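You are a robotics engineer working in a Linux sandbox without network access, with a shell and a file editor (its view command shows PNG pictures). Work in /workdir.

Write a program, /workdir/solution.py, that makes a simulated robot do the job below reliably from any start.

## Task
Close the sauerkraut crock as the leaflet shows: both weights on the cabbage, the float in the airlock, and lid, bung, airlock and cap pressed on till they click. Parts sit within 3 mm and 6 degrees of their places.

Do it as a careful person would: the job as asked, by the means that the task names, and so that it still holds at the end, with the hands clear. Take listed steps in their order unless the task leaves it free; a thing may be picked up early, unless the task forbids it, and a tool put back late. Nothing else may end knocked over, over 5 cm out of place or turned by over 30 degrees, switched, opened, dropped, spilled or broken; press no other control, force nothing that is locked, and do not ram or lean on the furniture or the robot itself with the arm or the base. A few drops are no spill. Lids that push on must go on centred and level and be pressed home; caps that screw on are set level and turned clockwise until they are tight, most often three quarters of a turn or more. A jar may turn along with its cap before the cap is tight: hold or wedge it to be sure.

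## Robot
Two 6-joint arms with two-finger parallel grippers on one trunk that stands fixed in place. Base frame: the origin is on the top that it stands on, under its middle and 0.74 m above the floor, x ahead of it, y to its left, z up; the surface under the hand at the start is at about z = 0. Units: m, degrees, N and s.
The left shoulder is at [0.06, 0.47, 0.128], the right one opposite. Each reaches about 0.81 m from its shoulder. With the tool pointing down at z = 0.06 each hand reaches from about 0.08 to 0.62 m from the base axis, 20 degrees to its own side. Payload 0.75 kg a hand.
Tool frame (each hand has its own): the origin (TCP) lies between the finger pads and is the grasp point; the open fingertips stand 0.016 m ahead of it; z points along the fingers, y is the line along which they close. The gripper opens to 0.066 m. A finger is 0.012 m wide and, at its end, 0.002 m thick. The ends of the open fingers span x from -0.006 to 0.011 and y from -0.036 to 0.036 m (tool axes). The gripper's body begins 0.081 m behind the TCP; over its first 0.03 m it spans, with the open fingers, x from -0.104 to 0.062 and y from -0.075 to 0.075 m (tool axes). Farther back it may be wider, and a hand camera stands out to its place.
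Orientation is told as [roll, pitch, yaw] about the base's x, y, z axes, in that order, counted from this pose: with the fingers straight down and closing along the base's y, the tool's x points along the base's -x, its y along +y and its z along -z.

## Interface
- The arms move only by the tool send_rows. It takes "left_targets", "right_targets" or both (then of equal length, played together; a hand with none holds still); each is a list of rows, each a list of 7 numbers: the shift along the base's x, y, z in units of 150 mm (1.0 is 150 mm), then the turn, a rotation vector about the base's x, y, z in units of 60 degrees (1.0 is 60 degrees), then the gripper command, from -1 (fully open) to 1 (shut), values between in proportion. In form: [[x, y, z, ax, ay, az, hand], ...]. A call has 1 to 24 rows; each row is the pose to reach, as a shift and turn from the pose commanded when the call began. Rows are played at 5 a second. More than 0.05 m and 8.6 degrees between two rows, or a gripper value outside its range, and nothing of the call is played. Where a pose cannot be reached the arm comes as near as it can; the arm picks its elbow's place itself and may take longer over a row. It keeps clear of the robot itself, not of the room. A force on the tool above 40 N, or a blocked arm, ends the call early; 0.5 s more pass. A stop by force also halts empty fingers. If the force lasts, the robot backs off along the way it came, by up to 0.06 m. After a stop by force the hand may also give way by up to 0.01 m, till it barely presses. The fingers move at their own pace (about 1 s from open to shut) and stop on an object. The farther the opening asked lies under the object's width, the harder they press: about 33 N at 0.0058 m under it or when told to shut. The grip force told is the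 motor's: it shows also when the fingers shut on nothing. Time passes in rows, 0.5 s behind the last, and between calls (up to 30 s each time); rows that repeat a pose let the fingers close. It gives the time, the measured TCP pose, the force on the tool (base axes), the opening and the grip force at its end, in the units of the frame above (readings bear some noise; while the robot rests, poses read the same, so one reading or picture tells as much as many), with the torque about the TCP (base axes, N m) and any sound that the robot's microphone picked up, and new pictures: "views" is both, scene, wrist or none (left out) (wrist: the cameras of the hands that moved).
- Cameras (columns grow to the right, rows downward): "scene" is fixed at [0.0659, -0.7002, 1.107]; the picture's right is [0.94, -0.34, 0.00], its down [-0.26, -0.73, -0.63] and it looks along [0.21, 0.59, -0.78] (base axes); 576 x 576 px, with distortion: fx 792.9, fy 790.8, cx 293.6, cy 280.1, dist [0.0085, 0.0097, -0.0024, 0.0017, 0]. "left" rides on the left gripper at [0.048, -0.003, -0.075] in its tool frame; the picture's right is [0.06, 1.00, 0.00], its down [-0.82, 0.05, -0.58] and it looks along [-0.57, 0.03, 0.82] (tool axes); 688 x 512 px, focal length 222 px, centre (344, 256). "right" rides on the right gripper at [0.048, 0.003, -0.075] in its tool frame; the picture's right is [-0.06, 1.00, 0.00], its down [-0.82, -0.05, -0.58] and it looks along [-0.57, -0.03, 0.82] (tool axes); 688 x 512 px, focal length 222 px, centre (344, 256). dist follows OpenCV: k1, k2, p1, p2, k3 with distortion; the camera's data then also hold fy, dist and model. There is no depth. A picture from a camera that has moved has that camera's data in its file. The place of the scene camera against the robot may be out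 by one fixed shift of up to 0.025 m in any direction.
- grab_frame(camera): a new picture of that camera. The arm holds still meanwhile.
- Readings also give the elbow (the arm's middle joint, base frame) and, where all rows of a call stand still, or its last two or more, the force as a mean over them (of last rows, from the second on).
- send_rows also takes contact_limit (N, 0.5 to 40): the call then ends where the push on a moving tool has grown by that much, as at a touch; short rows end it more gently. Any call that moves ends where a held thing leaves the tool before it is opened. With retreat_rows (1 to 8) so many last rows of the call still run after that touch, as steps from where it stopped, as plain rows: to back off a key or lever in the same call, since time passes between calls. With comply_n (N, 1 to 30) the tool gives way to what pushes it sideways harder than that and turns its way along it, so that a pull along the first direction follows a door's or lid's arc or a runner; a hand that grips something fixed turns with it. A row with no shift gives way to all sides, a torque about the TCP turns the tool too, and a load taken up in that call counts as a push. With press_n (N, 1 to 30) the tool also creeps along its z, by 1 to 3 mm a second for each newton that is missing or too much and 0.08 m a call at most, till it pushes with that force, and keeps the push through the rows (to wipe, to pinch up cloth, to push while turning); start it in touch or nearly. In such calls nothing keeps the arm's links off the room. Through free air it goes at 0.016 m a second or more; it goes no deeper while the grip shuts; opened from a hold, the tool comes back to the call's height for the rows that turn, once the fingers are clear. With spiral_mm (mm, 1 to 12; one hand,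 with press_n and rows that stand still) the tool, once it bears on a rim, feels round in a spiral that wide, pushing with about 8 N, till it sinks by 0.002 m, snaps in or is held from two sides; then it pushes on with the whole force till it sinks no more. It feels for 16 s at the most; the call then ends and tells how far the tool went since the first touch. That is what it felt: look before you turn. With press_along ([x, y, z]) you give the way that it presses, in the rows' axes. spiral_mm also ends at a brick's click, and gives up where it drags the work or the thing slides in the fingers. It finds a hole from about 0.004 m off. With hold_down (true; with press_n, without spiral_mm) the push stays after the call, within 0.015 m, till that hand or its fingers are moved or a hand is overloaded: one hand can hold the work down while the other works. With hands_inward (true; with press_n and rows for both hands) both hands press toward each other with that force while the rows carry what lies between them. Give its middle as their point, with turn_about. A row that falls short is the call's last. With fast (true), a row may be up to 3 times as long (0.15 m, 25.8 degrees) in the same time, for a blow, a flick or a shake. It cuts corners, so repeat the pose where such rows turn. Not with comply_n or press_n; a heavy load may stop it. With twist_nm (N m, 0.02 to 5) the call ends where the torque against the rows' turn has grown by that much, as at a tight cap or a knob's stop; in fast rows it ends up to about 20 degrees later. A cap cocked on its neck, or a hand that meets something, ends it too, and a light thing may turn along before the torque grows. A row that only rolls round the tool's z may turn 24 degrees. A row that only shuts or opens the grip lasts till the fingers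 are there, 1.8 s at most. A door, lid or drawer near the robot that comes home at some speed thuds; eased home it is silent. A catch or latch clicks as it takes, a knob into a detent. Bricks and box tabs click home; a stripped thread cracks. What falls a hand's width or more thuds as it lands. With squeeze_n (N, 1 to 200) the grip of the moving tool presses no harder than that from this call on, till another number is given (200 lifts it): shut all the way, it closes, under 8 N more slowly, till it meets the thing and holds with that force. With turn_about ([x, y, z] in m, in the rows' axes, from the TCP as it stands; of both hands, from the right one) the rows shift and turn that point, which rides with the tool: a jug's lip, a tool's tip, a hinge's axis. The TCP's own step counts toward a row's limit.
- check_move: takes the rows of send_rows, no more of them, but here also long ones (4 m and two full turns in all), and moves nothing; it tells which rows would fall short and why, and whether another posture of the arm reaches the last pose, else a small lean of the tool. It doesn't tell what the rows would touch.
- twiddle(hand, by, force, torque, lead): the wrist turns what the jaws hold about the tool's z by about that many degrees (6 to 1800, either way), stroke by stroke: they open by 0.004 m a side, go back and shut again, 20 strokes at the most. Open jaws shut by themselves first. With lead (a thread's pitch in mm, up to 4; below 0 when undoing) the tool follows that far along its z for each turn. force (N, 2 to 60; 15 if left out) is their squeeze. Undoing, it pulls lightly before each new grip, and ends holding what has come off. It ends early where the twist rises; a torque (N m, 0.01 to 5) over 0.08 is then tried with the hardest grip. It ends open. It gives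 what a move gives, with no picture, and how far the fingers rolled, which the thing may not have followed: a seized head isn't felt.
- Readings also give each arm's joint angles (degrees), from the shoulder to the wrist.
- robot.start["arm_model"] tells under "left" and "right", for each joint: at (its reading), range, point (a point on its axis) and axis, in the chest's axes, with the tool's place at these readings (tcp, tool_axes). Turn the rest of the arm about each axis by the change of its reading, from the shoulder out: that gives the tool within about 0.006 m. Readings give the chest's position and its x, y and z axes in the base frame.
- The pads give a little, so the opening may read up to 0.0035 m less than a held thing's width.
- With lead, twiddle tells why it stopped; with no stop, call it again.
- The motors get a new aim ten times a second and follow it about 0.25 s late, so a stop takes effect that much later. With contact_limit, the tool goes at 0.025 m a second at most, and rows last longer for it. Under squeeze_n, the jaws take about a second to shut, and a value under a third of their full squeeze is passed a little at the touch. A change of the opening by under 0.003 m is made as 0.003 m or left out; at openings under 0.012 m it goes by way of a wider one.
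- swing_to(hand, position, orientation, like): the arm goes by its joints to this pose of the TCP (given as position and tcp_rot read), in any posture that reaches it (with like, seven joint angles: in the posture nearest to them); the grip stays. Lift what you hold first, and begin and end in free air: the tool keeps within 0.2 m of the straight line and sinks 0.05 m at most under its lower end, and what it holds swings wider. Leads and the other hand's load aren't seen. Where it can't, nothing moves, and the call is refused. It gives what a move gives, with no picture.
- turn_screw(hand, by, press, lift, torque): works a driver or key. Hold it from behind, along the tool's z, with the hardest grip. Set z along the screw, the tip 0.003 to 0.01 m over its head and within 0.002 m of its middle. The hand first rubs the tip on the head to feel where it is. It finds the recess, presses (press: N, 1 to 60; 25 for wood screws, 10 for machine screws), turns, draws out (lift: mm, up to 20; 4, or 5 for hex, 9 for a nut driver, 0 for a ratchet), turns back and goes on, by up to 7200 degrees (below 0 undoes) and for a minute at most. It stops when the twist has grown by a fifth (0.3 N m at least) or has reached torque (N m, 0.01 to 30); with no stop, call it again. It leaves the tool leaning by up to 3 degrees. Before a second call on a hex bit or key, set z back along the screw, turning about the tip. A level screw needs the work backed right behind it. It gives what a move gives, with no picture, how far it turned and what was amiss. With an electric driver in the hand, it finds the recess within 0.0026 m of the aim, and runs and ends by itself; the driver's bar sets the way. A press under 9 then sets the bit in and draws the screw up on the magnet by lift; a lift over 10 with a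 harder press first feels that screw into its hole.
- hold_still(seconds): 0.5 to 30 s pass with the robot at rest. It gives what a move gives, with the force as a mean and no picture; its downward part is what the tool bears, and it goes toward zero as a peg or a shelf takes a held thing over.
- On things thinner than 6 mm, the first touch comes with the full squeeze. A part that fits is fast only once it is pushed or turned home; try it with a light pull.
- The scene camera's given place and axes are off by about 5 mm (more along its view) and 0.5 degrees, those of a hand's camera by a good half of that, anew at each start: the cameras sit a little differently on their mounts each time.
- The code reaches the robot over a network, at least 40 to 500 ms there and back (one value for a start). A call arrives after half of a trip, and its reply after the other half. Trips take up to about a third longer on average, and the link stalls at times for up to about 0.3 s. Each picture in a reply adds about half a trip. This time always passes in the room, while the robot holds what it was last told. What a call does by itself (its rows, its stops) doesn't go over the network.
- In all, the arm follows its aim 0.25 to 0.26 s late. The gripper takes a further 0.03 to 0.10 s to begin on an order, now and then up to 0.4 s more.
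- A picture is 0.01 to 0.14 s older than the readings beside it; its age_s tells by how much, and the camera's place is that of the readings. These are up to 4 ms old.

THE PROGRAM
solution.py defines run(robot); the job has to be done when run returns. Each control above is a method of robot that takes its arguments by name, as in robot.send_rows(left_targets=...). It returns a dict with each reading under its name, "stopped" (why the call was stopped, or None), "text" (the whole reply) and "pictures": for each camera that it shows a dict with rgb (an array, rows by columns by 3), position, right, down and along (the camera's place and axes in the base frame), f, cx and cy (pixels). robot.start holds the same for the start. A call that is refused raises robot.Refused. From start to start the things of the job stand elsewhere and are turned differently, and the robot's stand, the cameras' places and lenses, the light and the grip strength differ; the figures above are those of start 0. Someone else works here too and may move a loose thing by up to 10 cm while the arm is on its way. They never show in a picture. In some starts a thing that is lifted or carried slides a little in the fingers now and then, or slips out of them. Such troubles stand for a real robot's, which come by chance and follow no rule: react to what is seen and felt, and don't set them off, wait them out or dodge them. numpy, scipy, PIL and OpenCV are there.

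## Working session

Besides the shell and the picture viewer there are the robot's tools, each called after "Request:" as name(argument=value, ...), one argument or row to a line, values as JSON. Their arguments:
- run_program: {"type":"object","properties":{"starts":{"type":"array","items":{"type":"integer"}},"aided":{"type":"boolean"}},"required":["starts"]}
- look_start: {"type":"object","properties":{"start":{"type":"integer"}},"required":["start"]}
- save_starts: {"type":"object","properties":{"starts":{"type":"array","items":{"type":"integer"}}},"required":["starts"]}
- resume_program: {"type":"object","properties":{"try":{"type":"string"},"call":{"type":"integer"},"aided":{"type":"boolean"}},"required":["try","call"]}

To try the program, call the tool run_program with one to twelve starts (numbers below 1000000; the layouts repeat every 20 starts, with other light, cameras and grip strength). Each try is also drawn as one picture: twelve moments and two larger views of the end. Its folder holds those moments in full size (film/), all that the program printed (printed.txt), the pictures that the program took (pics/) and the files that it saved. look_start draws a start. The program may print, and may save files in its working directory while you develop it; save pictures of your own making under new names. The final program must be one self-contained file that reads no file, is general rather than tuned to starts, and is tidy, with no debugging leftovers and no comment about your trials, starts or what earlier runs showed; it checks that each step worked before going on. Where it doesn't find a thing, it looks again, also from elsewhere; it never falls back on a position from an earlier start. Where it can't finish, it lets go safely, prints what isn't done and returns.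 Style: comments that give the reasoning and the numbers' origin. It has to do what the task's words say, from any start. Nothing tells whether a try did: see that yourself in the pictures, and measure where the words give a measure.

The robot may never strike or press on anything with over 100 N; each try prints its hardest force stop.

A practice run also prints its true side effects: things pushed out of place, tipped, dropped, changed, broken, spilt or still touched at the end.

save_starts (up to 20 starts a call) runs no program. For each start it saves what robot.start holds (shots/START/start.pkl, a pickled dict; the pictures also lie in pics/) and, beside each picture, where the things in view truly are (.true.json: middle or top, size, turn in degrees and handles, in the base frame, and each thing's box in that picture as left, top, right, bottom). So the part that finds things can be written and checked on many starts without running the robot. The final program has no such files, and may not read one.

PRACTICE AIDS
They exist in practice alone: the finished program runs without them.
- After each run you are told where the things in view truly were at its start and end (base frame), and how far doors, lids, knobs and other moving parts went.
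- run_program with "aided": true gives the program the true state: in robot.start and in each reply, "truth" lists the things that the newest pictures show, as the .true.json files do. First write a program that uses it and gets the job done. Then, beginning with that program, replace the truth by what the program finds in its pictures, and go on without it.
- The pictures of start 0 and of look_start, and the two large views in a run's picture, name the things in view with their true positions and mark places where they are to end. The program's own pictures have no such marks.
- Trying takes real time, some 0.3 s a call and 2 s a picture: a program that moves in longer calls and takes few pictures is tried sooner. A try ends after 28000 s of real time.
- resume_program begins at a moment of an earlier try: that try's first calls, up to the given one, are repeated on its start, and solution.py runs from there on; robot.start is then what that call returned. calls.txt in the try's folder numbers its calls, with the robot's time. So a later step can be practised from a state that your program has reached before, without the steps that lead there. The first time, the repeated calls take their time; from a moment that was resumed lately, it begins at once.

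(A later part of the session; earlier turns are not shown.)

```bash
cd /workdir/dev; cat src/10_geometry.py src/20_shapes.py
```

```text
"""Close a sauerkraut crock: two weights, then lid, bung, airlock, float and cap.

Both hand cameras first look over the table.  Models of the parts are fitted to
the pictures, which finds the parts and calibrates the arms on them.  Each part
is then taken by the hand that suits it best, measured in the fingers against
the crock, and lowered into place.  A push fit counts as done when it has
clicked, a loose part when it is seen to lie in its place.  After any setback
(a part that was moved, has slipped or doesn't click) the hands are drawn clear
and the step goes on from the state that things are then found in.
"""
import copy
import itertools
from collections import Counter, namedtuple

import cv2
import numpy as np
from scipy import ndimage
from scipy.optimize import lsq_linear
from scipy.spatial.transform import Rotation

# ---------------------------------------------------------------------------
# Poses: 4x4 matrices, in metres and radians.  Most helpers take whole arrays.
# ---------------------------------------------------------------------------
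MM = 0.001
DEG = np.pi / 180
X, Y, Z = np.eye(3)
inv = np.linalg.inv
norm = np.linalg.norm


def shift(offset):
    offset = np.asarray(offset, float)
    pose = np.broadcast_to(np.eye(4), offset.shape[:-1] + (4, 4)).copy()
    pose[..., :3, 3] = offset
    return pose


def turn(axis, angle):
    """Rotation about the x, y or z axis (0, 1, 2)."""
    angle = np.asarray(angle, float)
    pose = shift(np.zeros(angle.shape + (3,)))
    i, j = (axis + 1) % 3, (axis + 2) % 3
    pose[..., i, i] = pose[..., j, j] = np.cos(angle)
    pose[..., j, i] = np.sin(angle)
    pose[..., i, j] = -np.sin(angle)
    return pose


def from_twist(twist):
    """Pose from six numbers: a shift and a rotation vector."""
    pose = shift(twist[..., :3])
    pose[..., :3, :3] = Rotation.from_rotvec(twist[..., 3:]).as_matrix()
    return pose


def to_twist(pose):
    return np.concatenate([pose[..., :3, 3], Rotation.from_matrix(pose[..., :3, :3]).as_rotvec()], -1)


def between(start, end):
    """Shift and turn from one pose to another, both along the base's axes."""
    step = shift(end[..., :3, 3] - start[..., :3, 3])
    step[..., :3, :3] = end[..., :3, :3] @ np.swapaxes(start[..., :3, :3], -1, -2)
    return to_twist(step)


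def nudged(pose, twist):
    """The pose shifted and turned about its own origin, along the base's axes."""
    result = shift(pose[..., :3, 3] + twist[..., :3])
    result[..., :3, :3] = Rotation.from_rotvec(twist[..., 3:]).as_matrix() @ pose[..., :3, :3]
    return result


def carry(pose, points):
    return np.asarray(points) @ np.swapaxes(pose[..., :3, :3], -1, -2) + (
        pose[..., None, :3, 3] if pose.ndim > 2 else pose[:3, 3])


def raised(pose, height):
    return shift(Z * height) @ pose


def axes_pose(axes, position):
    """Pose from rounded axes (columns), made square again."""
    u, _, vt = np.linalg.svd(axes)
    pose = shift(position)
    pose[:3, :3] = u @ vt
    return pose


def lean_of(pose):
    """Angle between a pose's z axis and the vertical."""
    return np.arccos(np.clip(pose[..., 2, 2], -1, 1))


# ---------------------------------------------------------------------------
# The arms.  Link lengths are those of robot.start["arm_model"] turned back to
# zero readings, where the arm points straight up.  Here q holds the six moving
# joints, with signs chosen so that both arms obey the same formulas.
# ---------------------------------------------------------------------------
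SIDES = ("left", "right")
SHOULDER = {"left": np.array([0.06, 0.47, 0.128]), "right": np.array([0.06, -0.47, 0.128])}
UPPER_ARM = np.array([0.0595, 0.0, 0.3])
FOREARM = 0.3
HAND_LENGTH = 0.1998
FULL_REACH = norm(UPPER_ARM) + FOREARM
# The back of the elbow as a ball: how far up the upper arm it is, and its radius.
ELBOW_BACK = (0.29, 0.05)
# The joint ranges less a few degrees for sag and zero errors; the wrist's pitch
# also stays off 0, where the two roll joints line up.
Q_LOW = np.array([-168, -60, 5, -168, 14, -168]) * DEG
Q_HIGH = np.array([168, 68, 170, 168, 122, 168]) * DEG
TOOL_DOWN = turn(1, np.pi)
# The hand cameras in the tool frame, as the interface gives them (right, down, along).
CAMERA_MOUNT = {
    "left": axes_pose([[0.0601, -0.8166, -0.574], [0.9982, 0.0492, 0.0345], [0, -0.575, 0.8181]],
                      [0.0476, -0.0029, -0.0751]),
    "right": axes_pose([[-0.0601, -0.8166, -0.574], [0.9982, -0.0492, -0.0345], [0, -0.575, 0.8181]],
                       [0.0476, 0.0029, -0.0751])}


def links(side, q):
    """The frame after each of the six joints."""
    q = np.moveaxis(np.asarray(q), -1, 0)
    frames = [shift(SHOULDER[side]) @ turn(2, q[0])]
    frames.append(frames[-1] @ turn(1, q[1]))
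    frames.append(frames[-1] @ shift(UPPER_ARM) @ turn(1, q[2]))
    frames.append(frames[-1] @ shift(Z * FOREARM) @ turn(2, q[3]))
    frames.append(frames[-1] @ turn(1, q[4]))
    frames.append(frames[-1] @ turn(2, q[5]))
    return frames


def forward(side, q):
    return links(side, q)[-1] @ shift(Z * HAND_LENGTH)


def jacobian(side, q, point):
    """Shift of a point on the hand, and the hand's turn, for each joint (..., 6, 6)."""
    columns = []
    for frame, k in zip(links(side, q), (2, 1, 1, 2, 1, 2)):
        axis = frame[..., :3, k]
        columns.append(np.concatenate([np.cross(axis, point - frame[..., :3, 3]), axis], -1))
    return np.stack(columns, -1)


def inverse(side, tool, longest=FULL_REACH):
    """Elbow-up joint angles for tool poses, and how far the wrist is from the shoulder.

    Where that is more than the longest span allowed, the wrist stops short."""
    wrist = tool[..., :3, 3] - HAND_LENGTH * tool[..., :3, 2] - SHOULDER[side]
    span = norm(wrist, axis=-1)
    upper, bend, used = norm(UPPER_ARM), np.arctan2(UPPER_ARM[0], UPPER_ARM[2]), np.minimum(span, longest)
    at_shoulder = np.arccos(np.clip((upper**2 + used**2 - FOREARM**2) / (2 * upper * used), -1, 1))
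    at_elbow = np.arccos(np.clip((upper**2 + FOREARM**2 - used**2) / (2 * upper * FOREARM), -1, 1))
    waist = np.arctan2(wrist[..., 1], wrist[..., 0])
    shoulder = np.arccos(wrist[..., 2] / span) - at_shoulder - bend
    elbow = np.pi - at_elbow + bend
    rest = turn(1, -shoulder - elbow) @ turn(2, -waist) @ tool
    return np.stack([waist, shoulder, elbow, np.arctan2(rest[..., 1, 2], rest[..., 0, 2]), lean_of(rest),
                     np.arctan2(rest[..., 2, 1], -rest[..., 2, 0])], -1), span


def aimed(position, heading, lean):
    """Tool pose with level jaws; it leans towards the heading, with the camera on the low side."""
    return shift(position) @ turn(2, heading) @ turn(1, -np.asarray(lean)) @ TOOL_DOWN


# The fingers, measured in the hand cameras' pictures.  Their ends are 11 mm wide
# and toe in, so they bear on a thing just behind the tips, a little off the TCP.
FINGER_TIP = 0.0162
FINGER_MIDDLE = np.array([0.0037, -0.001, 0.0])
OPEN_GAP = 0.066


def on_fingers(points, gap):
    """Points given as (x, outwards from the pad, z, ...), placed on both fingers."""
    both = []
    for sign in (-1, 1):
        placed = np.array(points, float)
        placed[:, 1] = sign * (placed[:, 1] + gap / 2) + FINGER_MIDDLE[1]
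        both.append(placed)
    return both


def hand_balls(gap):
    """Balls (x, y, z, radius) that fill the hand, in the tool frame; the first four are the tips."""
    tips = on_fingers([(0.0005, 0.002, 0.0137, 0.0025), (0.007, 0.002, 0.0137, 0.0025)], gap)
    fingers = on_fingers([(-0.002, 0.005, 0.002, 0.005), (0.008, 0.005, 0.002, 0.005),
                          (-0.005, 0.009, -0.014, 0.008), (0.009, 0.009, -0.014, 0.008),
                          (-0.01, 0.014, -0.035, 0.011), (0.013, 0.014, -0.035, 0.011),
                          (-0.016, 0.017, -0.06, 0.015), (0.018, 0.017, -0.06, 0.015)], gap)
    rail = [(x, y, -0.097, 0.021) for x in (-0.015, 0.015) for y in (-0.06, -0.03, 0, 0.03, 0.06)]
    cameras = [(0.053, 0, -0.089, 0.014), (-0.052, 0, -0.13, 0.018)]
    cameras += [(-0.084, y, -0.122, 0.025) for y in (-0.008, 0.008)]
    wrist = [(0, 0, -0.135, 0.032), (0, 0, -0.17, 0.036), (0, 0, -0.205, 0.042)]
    return np.vstack(tips + fingers + [rail, cameras, wrist])


def arm_balls(side, q, gap):
    """Centres and radii of the balls that fill the hand, the forearm and the elbow."""
    frames = links(side, q)
    hand = hand_balls(gap)
    forearm = np.outer(np.linspace(0, 0.25, 6), Z)
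    centres = [carry(frames[-1] @ shift(Z * HAND_LENGTH), hand[:, :3]), carry(frames[2], forearm),
               carry(frames[1], np.outer([ELBOW_BACK[0], 0.2], Z))]
    return np.concatenate(centres, -2), np.r_[hand[:, 3], 0.055, 0.04, 0.03, 0.03, 0.035, 0.04, ELBOW_BACK[1], 0.035]


# ---------------------------------------------------------------------------
# The parts.  All sizes are in mm, measured by fitting these models to
# hand-camera pictures.  A part's frame has z up as it sits on the crock, with
# the origin under its axis.
# ---------------------------------------------------------------------------
def arc(radius, height, start=0.0, end=2 * np.pi):
    """Points along a level circle, and the step from each to the next."""
    count = int((end - start) / (2 * np.pi) * (24 + 900 * radius))
    step = (end - start) / count
    angle = start + (np.arange(count) + 0.5) * step
    points = np.c_[radius * np.cos(angle), radius * np.sin(angle), np.full(count, height)]
    return points, np.cross(Z, points) * step


def segment(start, end):
    """Points about 3 mm apart along a line, and the step from each to the next."""
    start, end = np.asarray(start, float), np.asarray(end, float)
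    count = 2 + int(norm(end - start) / (3 * MM))
    step = (end - start) / count
    return start + (np.arange(count)[:, None] + 0.5) * step, np.tile(step, (count, 1))


def joined(curves):
    return tuple(np.vstack(each) for each in zip(*curves))


def box_distance(*beyond):
    """Signed distance to a box, from how far a point lies beyond it along each axis."""
    outside = np.sqrt(sum(np.maximum(each, 0) ** 2 for each in beyond))
    return outside + np.minimum(np.maximum.reduce(beyond), 0)


class Turned:
    """A round part, made of tubes (inner radius, outer radius, bottom, top).

    rings are its circular edges (radius, height), barrels the walls whose
    outline shows (radius, bottom, top)."""
    round = True

    def __init__(self, name, colour, tubes, rings, barrels):
        self.name, self.colour = name, colour
        self.tubes = np.array(tubes, float) * MM
        self.rings = [arc(radius * MM, height * MM) for radius, height in rings]
        self.barrels = np.array(barrels, float) * MM
        self.pieces = [np.vstack([arc(outer, low)[0], arc(outer, high)[0]]) for _, outer, low, high in self.tubes]
        self.radius, self.height = self.tubes[:, 1].max(), self.tubes[:, 3].max()
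        self.middle = Z * self.height / 2

    def edges(self, eye):
        curves = list(self.rings)
        for radius, low, high in self.barrels:
            spread = np.arccos(min(1.0, radius / max(norm(eye[:2]), MM)))
            for angle in np.arctan2(eye[1], eye[0]) + np.array([-spread, spread]):
                foot = radius * np.array([np.cos(angle), np.sin(angle), 0])
                curves.append(segment(foot + Z * low, foot + Z * high))
        return joined(curves)

    def distance(self, points):
        r, z = np.hypot(points[..., 0], points[..., 1]), points[..., 2]
        return np.minimum.reduce([
            box_distance(np.maximum(r - outer, inner - r) if inner else r - outer, np.maximum(z - high, low - z))
            for inner, outer, low, high in self.tubes])

    def topped(self, other, height):
        """This shape with another one fast on its axis, at this height."""
        both = copy.copy(self)
        both.tubes = np.vstack([self.tubes, other.tubes + [0, 0, height, height]])
        both.barrels = np.vstack([self.barrels, other.barrels + [0, height, height]])
        both.rings = self.rings + [(points + Z * height, steps) for points, steps in other.rings]
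        both.pieces = self.pieces + [piece + Z * height for piece in other.pieces]
        both.height = height + other.height
        both.middle = Z * both.height / 2
        return both


class HalfDisc:
    """A weight: half a disc on the +y side of its frame, with a bar along x to hold it by."""
    name, colour, round = "weight", "clay", False
    radius, flat, thickness, taper, height = 61.8 * MM, 1.5 * MM, 15 * MM, 1.2 * MM, 31 * MM
    bar_length, bar_width, bar_y = 46 * MM, 12 * MM, 26.3 * MM
    middle = np.array([0, bar_y, thickness / 2])

    def __init__(self):
        curves = []
        for inset, height in ((self.taper, 0), (0, self.thickness)):
            radius, flat = self.radius - inset, self.flat + inset
            cut = np.arcsin(flat / radius)
            curves += [arc(radius, height, cut, np.pi - cut), segment([-radius, flat, height], [radius, flat, height])]
        self.points, self.steps = joined(curves)
        bar = itertools.product(np.array([-0.5, 0.5]) * self.bar_length,
                                np.array([-0.5, 0.5]) * self.bar_width + self.bar_y, (self.thickness, self.height))
        self.pieces = [self.points, np.array(list(bar))]

    def edges(self, eye):
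        """The disc's outline only: soft shadows blur the bar's edges and those between two faces."""
        outwards = np.cross(self.steps, Z) / norm(self.steps, axis=1, keepdims=True) - Z * self.taper / self.thickness
        wall_shows = ((eye - self.points) * outwards).sum(1) > 0
        face_shows = (eye[2] > self.points[:, 2]) == (self.points[:, 2] > 0)
        return self.points[wall_shows != face_shows], self.steps[wall_shows != face_shows]

    def distance(self, points):
        x, y, z = np.moveaxis(points, -1, 0)
        inset = self.taper * np.clip(1 - z / self.thickness, 0, 1)
        disc = box_distance(np.hypot(x, y) - self.radius + inset, self.flat + inset - y,
                            np.maximum(z - self.thickness, -z))
        bar = box_distance(abs(x) - self.bar_length / 2, abs(y - self.bar_y) - self.bar_width / 2,
                           np.maximum(z - self.height, -z))
        return np.minimum(disc, bar)


class Fingers:
    """The straight edges of the open fingers, in the tool frame."""
    round = False
    LINES = [(-0.0027, 0.0003, 0.012), (-0.02, 0.0051, -0.035),
             (0.0098, 0.0022, 0.012), (0.0153, 0.0143, -0.015),
             (-0.001, 0.0, FINGER_TIP), (0.0085, 0.0, FINGER_TIP)]

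    def __init__(self, gap):
        self.curves = joined([segment(*ends) for finger in on_fingers(self.LINES, gap)
                              for ends in finger.reshape(-1, 2, 3)])

    def edges(self, eye):
        return self.curves


RIM, CABBAGE = 135 * MM, 98 * MM
CROCK = Turned("crock", "green", tubes=[(64, 78, 124.6, 135), (64, 74, 8, 130), (0, 74, 8, 98), (0, 71, 0, 20)],
               rings=[(78, 135.1), (63.9, 135.1), (78, 124.6), (64, 98), (74.1, 112.8), (74.1, 108.2), (74.1, 8)],
               barrels=[(74.1, 25, 100)])
WEIGHT = HalfDisc()
LID = Turned("lid", "wood", tubes=[(14, 78, 8, 20), (14, 23, 10, 36), (14, 63, 0, 18)],
             rings=[(78, 20.1), (78, 8), (23, 36), (14, 36.1), (23, 20.1)], barrels=[(23, 22, 35)])
BUNG = Turned("bung", "black", tubes=[(6, 18, 14, 26), (6, 12.5, 0, 24)],
              rings=[(17.5, 25.8), (17.9, 14.2), (6, 26), (12.2, 0.3)], barrels=[(17.9, 15, 25)])
CUP = Turned("airlock", "pale", tubes=[(15.7, 18.5, 22, 77), (0, 18.5, 22, 25), (0, 4.7, 0, 24)],
             rings=[(18.3, 77), (18.3, 22), (3.2, 0.2)], barrels=[(18.3, 24, 75), (4.7, 5, 20)])
BARREL = Z * CUP.tubes[0, 2:].mean()  # the middle of the airlock's wide part
FLOAT = Turned("float", "amber", tubes=[(0, 11.3, 0, 35.8)],
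               rings=[(10.6, 35.8), (11.2, 0.3)], barrels=[(11.3, 2, 34)])
CAP = Turned("cap", "red", tubes=[(0, 21.8, 0, 15.8)],
             rings=[(21.7, 15.7), (21.8, 0.4)], barrels=[(21.8, 2, 14)])


def resting(shape, tipped):
    """The part on the table, its middle over the origin, tipped about y by this angle."""
    pose = turn(1, tipped) @ shift(-shape.middle)
    return raised(pose, -carry(pose, np.vstack(shape.pieces))[:, 2].min())


# How each part can lie.  The first way is the usual one; the others follow a fall.
# On its side the bung may rest on its flange alone, or tip onto the end of its cone.
UPRIGHT, LYING, UPSIDE_DOWN = 0.0, np.pi / 2, np.pi
RESTS = {shape: [resting(shape, angle) for angle in angles] for shape, angles in {
    CROCK: [UPRIGHT], WEIGHT: [UPRIGHT], LID: [UPRIGHT], BUNG: [UPRIGHT, UPSIDE_DOWN, LYING, 68 * DEG],
    CUP: [LYING, UPSIDE_DOWN], FLOAT: [UPRIGHT, UPSIDE_DOWN, LYING], CAP: [UPRIGHT, UPSIDE_DOWN, LYING]}.items()}
# These have the same outline either way up; only trying them on tells which end is open.
ALIKE_AT_BOTH_ENDS = (FLOAT, CAP)


def lies(pose):
    return abs(pose[2, 2]) < 0.7


def upturned(pose):
    return pose[2, 2] < -0.7


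def end_for_end(pose, pivot):
    """The pose turned over about a point of the part."""
    return pose @ shift(pivot) @ turn(0, np.pi) @ shift(-pivot)


def yaw_of(pose):
    """The way that a lying part's axis points, or else its x axis."""
    return np.arctan2(*pose[1::-1, 2 if lies(pose) else 0])


def levelled(shape, pose, rests):
    """The nearest of these ways of resting, slid and turned on its floor to where the pose is."""
    middle = carry(pose, shape.middle)
    rest = min(rests, key=lambda rest: abs(lean_of(rest) - lean_of(pose))
               + 10 * abs(carry(rest, shape.middle)[2] - middle[2]))
    return (shift(middle * [1, 1, 0]) @ turn(2, yaw_of(pose) - yaw_of(rest))
            @ shift(carry(rest, shape.middle) * [-1, -1, 0]) @ rest)
```

```bash
cd /workdir/dev; cat src/30_vision.py
```

```text
# ---------------------------------------------------------------------------
# Seeing.  Colour proposes a part; its model's edges, fitted to the picture,
# tell whether it is one and where it is, to a fraction of a pixel.
# ---------------------------------------------------------------------------
# Colours as ranges of log(R/G), log(G/B) and log brightness, each less the
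# table's, which takes out the camera's colour cast and exposure.
COLOURS = {"table": ((-0.045, 0.055), (-0.075, 0.08), (-0.75, 0.45)),
           "green": ((-0.25, -0.055), (0.0, 0.5), (-0.7, 1)),
           "wood": ((0.055, 0.17), (0.07, 0.45), (-0.6, 1)),
           "clay": ((0.17, 0.46), (-0.05, 0.42), (-1.6, 0.3)),
           "amber": ((0.05, 0.5), (0.5, 4), (-1.5, 1)),
           "red": ((0.42, 3), (-0.5, 0.45), (-2, 0.5)),
           "black": ((-0.3, 0.1), (-0.5, 0.1), (-4, -0.62)),
           "pale": ((-0.4, -0.04), (-0.6, -0.07), (-0.45, 1.5))}
# The outline of a finger and its carriage, as (x, outwards from the pad, z).
FINGER_HULL = [(-0.002, 0, 0.0165), (0.0098, 0, 0.0165), (0.0155, 0.0145, -0.015), (-0.029, 0.007, -0.06),
               (0.031, 0.006, -0.057), (0.031, 0.027, -0.055), (-0.025, 0.007, -0.082), (-0.025, 0.03, -0.082),
               (0.02, 0.007, -0.074), (0.02, 0.03, -0.074)]

# pose is the best guess; unbiased is what the picture alone says, as sure as its
# information matrix; support is the share of the edge points in sight (seen) that fit.
Fit = namedtuple("Fit", "pose unbiased information support seen")


class View:
    """One picture of a hand camera.  pose is the camera's, by the latest calibration."""

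    def __init__(self, side, picture, gap):
        self.side, self.gap = side, gap
        self.rgb = np.ascontiguousarray(picture["rgb"])
        self.focal = picture["f"]
        self.centre = np.array([picture["cx"], picture["cy"]]) - 0.5
        self.size = np.array(self.rgb.shape[1::-1])
        self.pose = axes_pose(np.array([picture[key] for key in ("right", "down", "along")]).T, picture["position"])
        self.read_tool = self.pose @ inv(CAMERA_MOUNT[side])
        self.q = inverse(side, self.read_tool)[0]
        self.tool = self.read_tool
        self.tint = np.zeros(3, np.float32)
        self.masked = np.zeros(self.rgb.shape[:2], bool)
        self.carried = []  # (shape, pose) of what the hands hold

    def mask_robot(self, centres, radii):
        """Leave out this hand's fingers, and the balls that fill the other arm."""
        mask = self.silhouette(on_fingers(FINGER_HULL, self.gap), self.tool).astype(np.uint8)
        mask[-50:] = 1  # the rail that the fingers run on
        for pixel, depth, radius in zip(*self.project(centres), radii):
            if depth > 1.5 * radius and norm(pixel - self.centre) < 600:
                cv2.circle(mask, pixel.astype(int), int(1.3 * self.focal * radius / depth), 1, -1)
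        self.masked = cv2.dilate(mask, np.ones((7, 7))) > 0

    def project(self, points, pose=np.eye(4)):
        """Pixels and depths of points given in the frame at this pose."""
        local = carry(inv(self.pose) @ pose, points)
        return local[..., :2] / np.maximum(local[..., 2:], 2 * MM) * self.focal + self.centre, local[..., 2]

    def rays(self, pixels):
        flat = (np.asarray(pixels, float) - self.centre) / self.focal
        return np.concatenate([flat, np.ones(flat.shape[:-1] + (1,))], -1) @ self.pose[:3, :3].T

    def on_level(self, pixels, height):
        """Where the rays through these pixels meet a level plane (far off, if they don't)."""
        rays = self.rays(pixels)
        return self.pose[:3, 3] + rays * ((height - self.pose[2, 3]) / np.minimum(rays[..., 2:], -0.02))

    def sample(self, layer, pixels, outside):
        """Values of a picture-sized array at these pixels."""
        index = np.rint(pixels).astype(int)
        inside = ((index >= 3) & (index < self.size - 3)).all(-1)
        index = np.clip(index, 0, self.size - 1)
        values = layer[index[..., 1], index[..., 0]]
        values[~inside] = outside
        return values

    def shades(self):
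        """The picture in the terms of COLOURS, and for each channel where it is at its ceiling."""
        smooth = cv2.GaussianBlur(self.rgb.astype(np.float32), (0, 0), 1.0)
        logs = np.log(smooth + 4)
        return np.dstack([logs[..., 0] - logs[..., 1], logs[..., 1] - logs[..., 2], logs.mean(2)]), smooth > 247

    def coloured(self, colour):
        low, high = np.array(COLOURS[colour]).T + self.tint
        shades, glare = self.shades()
        if colour in ("wood", "amber"):
            # These are brighter than the table, and glare cuts off their red first, then their green.
            shades = np.where(glare & [True, True, False], np.clip(low, shades, shades + 0.3), shades)
        return ((shades >= low) & (shades <= high)).all(-1) & ~self.masked

    def silhouette(self, pieces, pose):
        mask = np.zeros(self.rgb.shape[:2], np.uint8)
        for piece in pieces:
            pixels, depth = self.project(piece, pose)
            if (depth > 0).sum() > 2:
                corners = np.rint(np.clip(pixels[depth > 0], -4000, 4000) * 8).astype(np.int32)
                cv2.fillConvexPoly(mask, cv2.convexHull(corners), 1, shift=3)
        return mask > 0

    def hidden(self, points, things):
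        """Which of these points lie behind one of the things, given as (shape, pose)."""
        rays = self.pose[:3, 3] - points
        length = norm(rays, axis=1, keepdims=True)
        steps = np.r_[np.arange(0.7, 10, 1.0), np.arange(10, 330, 3.0)] * MM
        samples = points[:, None] + (rays / length)[:, None] * np.minimum(steps, length)[..., None]
        hidden = np.zeros(len(points), bool)
        for shape, pose in things:
            local = carry(inv(pose), samples)
            near = (abs(local - shape.middle) < max(shape.radius, shape.height / 2) + 2 * MM).all(-1)
            hidden[np.nonzero(near)[0][shape.distance(local[near]) < -0.35 * MM]] = True
        return hidden

    def visible_edges(self, shape, pose, others):
        """Model points in sight, their pixels and their steps along the edge in pixels."""
        points, steps = shape.edges(carry(inv(pose), self.pose[:3, 3]))
        pixels, depth = self.project(points, pose)
        # The camera is between the fingers, so they never hide what is held between them.
        aside = abs(carry(inv(self.tool) @ pose, points)[:, 1] - FINGER_MIDDLE[1])
        held = (aside < self.gap / 2 + 2 * MM) & (depth < 0.14)
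        framed = (depth > 0.02) & (abs(pixels - self.centre) < self.centre - 3).all(1)
        keep = framed & (held | ~self.sample(self.masked, pixels, True))
        if others is not None:
            keep[keep] = ~self.hidden(carry(pose, points[keep]), [(shape, pose), *others])
        along = self.project(points + steps * 0.01, pose)[0] - pixels
        return points[keep], pixels[keep], along[keep] * 100

    def in_sight(self, shape, pose, others):
        """The length of a thing's edges that shows, in pixels."""
        return norm(self.visible_edges(shape, pose, others)[2], axis=1).sum()

    def profiles(self, pixels, tangents, reach):
        """Offsets across each edge, half a pixel apart, and the colour contrast at each."""
        normals = tangents[:, ::-1] * [-1, 1]
        offsets = np.arange(-reach - 3, reach + 3.1, 0.5)
        total = 0
        for along in (-1, 0, 1):
            at = (pixels + along * tangents)[:, None] + offsets[:, None] * normals[:, None]
            total = total + cv2.remap(self.rgb, at.astype(np.float32), None, cv2.INTER_LINEAR,
                                      borderMode=cv2.BORDER_REPLICATE).astype(np.float32)
        return offsets, norm(ndimage.gaussian_filter1d(total / 3, 1.2, axis=1, order=1), axis=2) * 2

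    def nearest_edges(self, pixels, tangents, reach):
        """Offset to the best edge across each model point, and whether it stands out of the grain."""
        offsets, contrast = self.profiles(pixels, tangents, reach)
        middle = contrast[:, 1:-1]
        peak = (middle >= contrast[:, 2:]) & (middle > contrast[:, :-2]) & (abs(offsets[1:-1]) <= reach)
        merit = np.minimum(middle, 25) * peak * np.exp(-0.5 * (offsets[1:-1] / (0.6 * reach)) ** 2)
        best, rows = merit.argmax(1) + 1, np.arange(len(pixels))
        before, top, after = (contrast[rows, best + k] for k in (-1, 0, 1))
        vertex = 0.25 * (before - after) / np.minimum(before - 2 * top + after, -1e-6)
        return offsets[best] + np.clip(vertex, -0.5, 0.5), (top > 5) & peak[rows, best - 1]

    def best_slide(self, pixels, tangents, reach):
        """The shift of the whole model that lays it on the most contrast, as offsets across its edges."""
        offsets, contrast = self.profiles(pixels, tangents, reach)
        contrast = ndimage.gaussian_filter1d(np.minimum(contrast, 15), 1.5, axis=1)
        grid = np.arange(-reach, reach + 0.1, 1.0)
        slides = np.stack(np.meshgrid(grid, grid), -1).reshape(-1, 2)
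        slides = slides[norm(slides, axis=1) <= reach]
        across = slides @ (tangents[:, ::-1] * [-1, 1]).T
        merit = contrast[np.arange(len(pixels)), np.rint((across - offsets[0]) * 2).astype(int)].mean(1)
        return across[(merit * (1 - 0.15 * (norm(slides, axis=1) / reach) ** 2)).argmax()]


def belief(pose, frame, shifts, turns):
    """Information matrix, in the part's frame, for these spreads along the axes of another frame."""
    local = inv(frame) @ pose
    change = np.kron(np.eye(2), local[:3, :3])
    change[:3, 3:] = np.cross(local[:3, 3], local[:3, :3].T).T
    return change.T @ np.diag(1 / np.r_[np.ones(3) * shifts, np.ones(3) * turns] ** 2) @ change


VAGUE = belief(np.eye(4), np.eye(4), 0.02, 10 * DEG)


def fit(view, shape, guess, prior, others=(), slide=0):
    """The pose near the guess at which the shape's edges lie on the picture's; None if out of sight.

    slide is how many pixels the guess may be off.  others are the things that may hide the shape."""
    pose = guess
    for reach in ([slide] if slide else []) + [5, 3.5, 2.5, 2]:
        points, pixels, steps = view.visible_edges(shape, pose, others)
        if len(points) < 12:
            return None
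        spacing = norm(steps, axis=1) + 1e-9
        tangents = steps / spacing[:, None]
        if slide:
            offsets, found = view.best_slide(pixels, tangents, int(reach)), np.ones(len(points), bool)
            slide, reach = 0, 1000
        else:
            offsets, found = view.nearest_edges(pixels, tangents, reach)
        normals = tangents[:, ::-1] * [-1, 1]
        targets = pixels + offsets[:, None] * normals
        # An edge is placed to about 0.4 px; points under 3 px apart share that error.
        share = np.minimum(spacing / 3, 1)
        for _ in range(3):
            pixels, depth = view.project(points, pose)
            misses = ((pixels - targets) * normals).sum(1)
            pull = np.c_[normals * view.focal, -(normals * (pixels - view.centre)).sum(1)] / depth[:, None]
            pull = pull @ view.pose[:3, :3].T @ pose[:3, :3]
            rows = np.c_[pull, np.cross(points, pull) * [1, 1, not shape.round]]
            weights = found * share / 0.4**2 / (1 + (misses / (reach / 4)) ** 2)
            information = rows.T @ (rows * weights[:, None])
            gradient = rows.T @ (weights * misses)
            unbiased = pose @ from_twist(-np.linalg.solve(information + VAGUE, gradient))
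            pose = pose @ from_twist(-np.linalg.solve(information + prior,
                                                      gradient + prior @ to_twist(inv(guess) @ pose)))
    return Fit(pose, unbiased, information, np.average(found & (abs(misses) < 1), weights=share), share.sum())


def painted(view, shape, pose):
    """Where a part's own colour should show.  For the crock that is the cabbage seen through its mouth."""
    if shape is CROCK:
        mouth, cabbage = (view.silhouette([arc(64 * MM, height)[0]], pose) for height in (RIM, CABBAGE))
        return mouth & cabbage & ~view.masked
    return view.silhouette(shape.pieces, pose) & ~view.masked


def centred(view, shape, pose, pixel, height):
    """The pose slid sideways until the middle of what shows of it, at about this height, is at the pixel."""
    moments = cv2.moments(painted(view, shape, pose).astype(np.uint8))
    if not moments["m00"]:
        return pose
    middle = np.array([moments["m10"], moments["m01"]]) / moments["m00"]
    return shift((view.on_level(pixel, height) - view.on_level(middle, height)) * [1, 1, 0]) @ pose


def stem_evidence(view, pose):
    """Pale points less other points where the airlock's stem would stick out, if it lay at this pose."""
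    pixels = view.project(np.outer(np.arange(4, 19) * MM, Z), pose)[0]
    covered = cv2.dilate(view.silhouette(CUP.pieces[:1], pose).astype(np.uint8), np.ones((5, 5))) > 0
    free = ~view.sample(covered | view.masked, pixels, True)
    return (2 * view.sample(view.coloured(CUP.colour), pixels, False) - 1)[free].sum()


def overlap(first, second):
    return np.count_nonzero(first & second) / max(np.count_nonzero(first | second), 1)


def on_table(points):
    """Within the arms' reach and ahead of the robot."""
    return (points[..., 0] > -0.02) & (points[..., 0] < 0.85) & (abs(points[..., 1]) < 0.66)


def detect(view, shape, rests, others, slack):
    """The parts of this shape that the picture shows, as (merit, Fit), the best first.

    slack is how far the camera may be from its calibrated pose, as (shift, turn)."""
    mask = view.coloured(shape.colour)
    if shape is CROCK:
        mask |= view.coloured(WEIGHT.colour)  # the weights may cover the cabbage
    mask = cv2.morphologyEx(mask.astype(np.uint8), cv2.MORPH_CLOSE, np.ones((3, 3)))
    _, labels, stats, centroids = cv2.connectedComponentsWithStats(mask)
    finds = []
    for label in np.flatnonzero(stats[1:, cv2.CC_STAT_AREA] > 50) + 1:
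        blob = ndimage.binary_fill_holes(labels == label) if shape in (LID, CUP, BUNG) else labels == label
        tries = []
        for rest in rests:
            height = (RIM + CABBAGE) / 2 if shape is CROCK else carry(rest, shape.middle)[2]
            place = view.on_level(centroids[label], height) * [1, 1, 0]
            if not on_table(place) or norm(place - view.pose[:3, 3]) > 0.62:
                continue
            if not 0.3 < blob.sum() / max(painted(view, shape, shift(place) @ rest).sum(), 1) < 2:
                continue
            yaws = [0] if shape.round and abs(rest[2, 2]) > 0.99 else np.arange(0, 360, 12) * DEG
            poses = [centred(view, shape, pose, centroids[label], height)
                     for pose in shift(place) @ turn(2, yaws) @ rest]
            merits = np.array([overlap(blob, painted(view, shape, pose)) for pose in poses])
            # The best turn and its opposite: an outline hardly tells them apart.
            tries += [poses[(merits.argmax() + k) % len(yaws)] for k in {0, len(yaws) // 2}
                      if merits.max() > 0.4]
        results = []
        for guess in tries:
            prior = belief(guess, shift(carry(guess, shape.middle)), (0.03, 0.03, slack[0]), (slack[1], slack[1], 0.3))
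            result = fit(view, shape, guess, prior, others, slide=4 + 0.2 * np.sqrt(blob.sum()))
            if result and result.seen > 12:
                match = overlap(blob, painted(view, shape, result.pose))
                if match > 0.62 and result.support > 0.5:
                    results.append((match + result.support, result))
        if results:
            finds.append(max(results, key=lambda each: each[0]))
    return sorted(finds, key=lambda each: -each[0])
```

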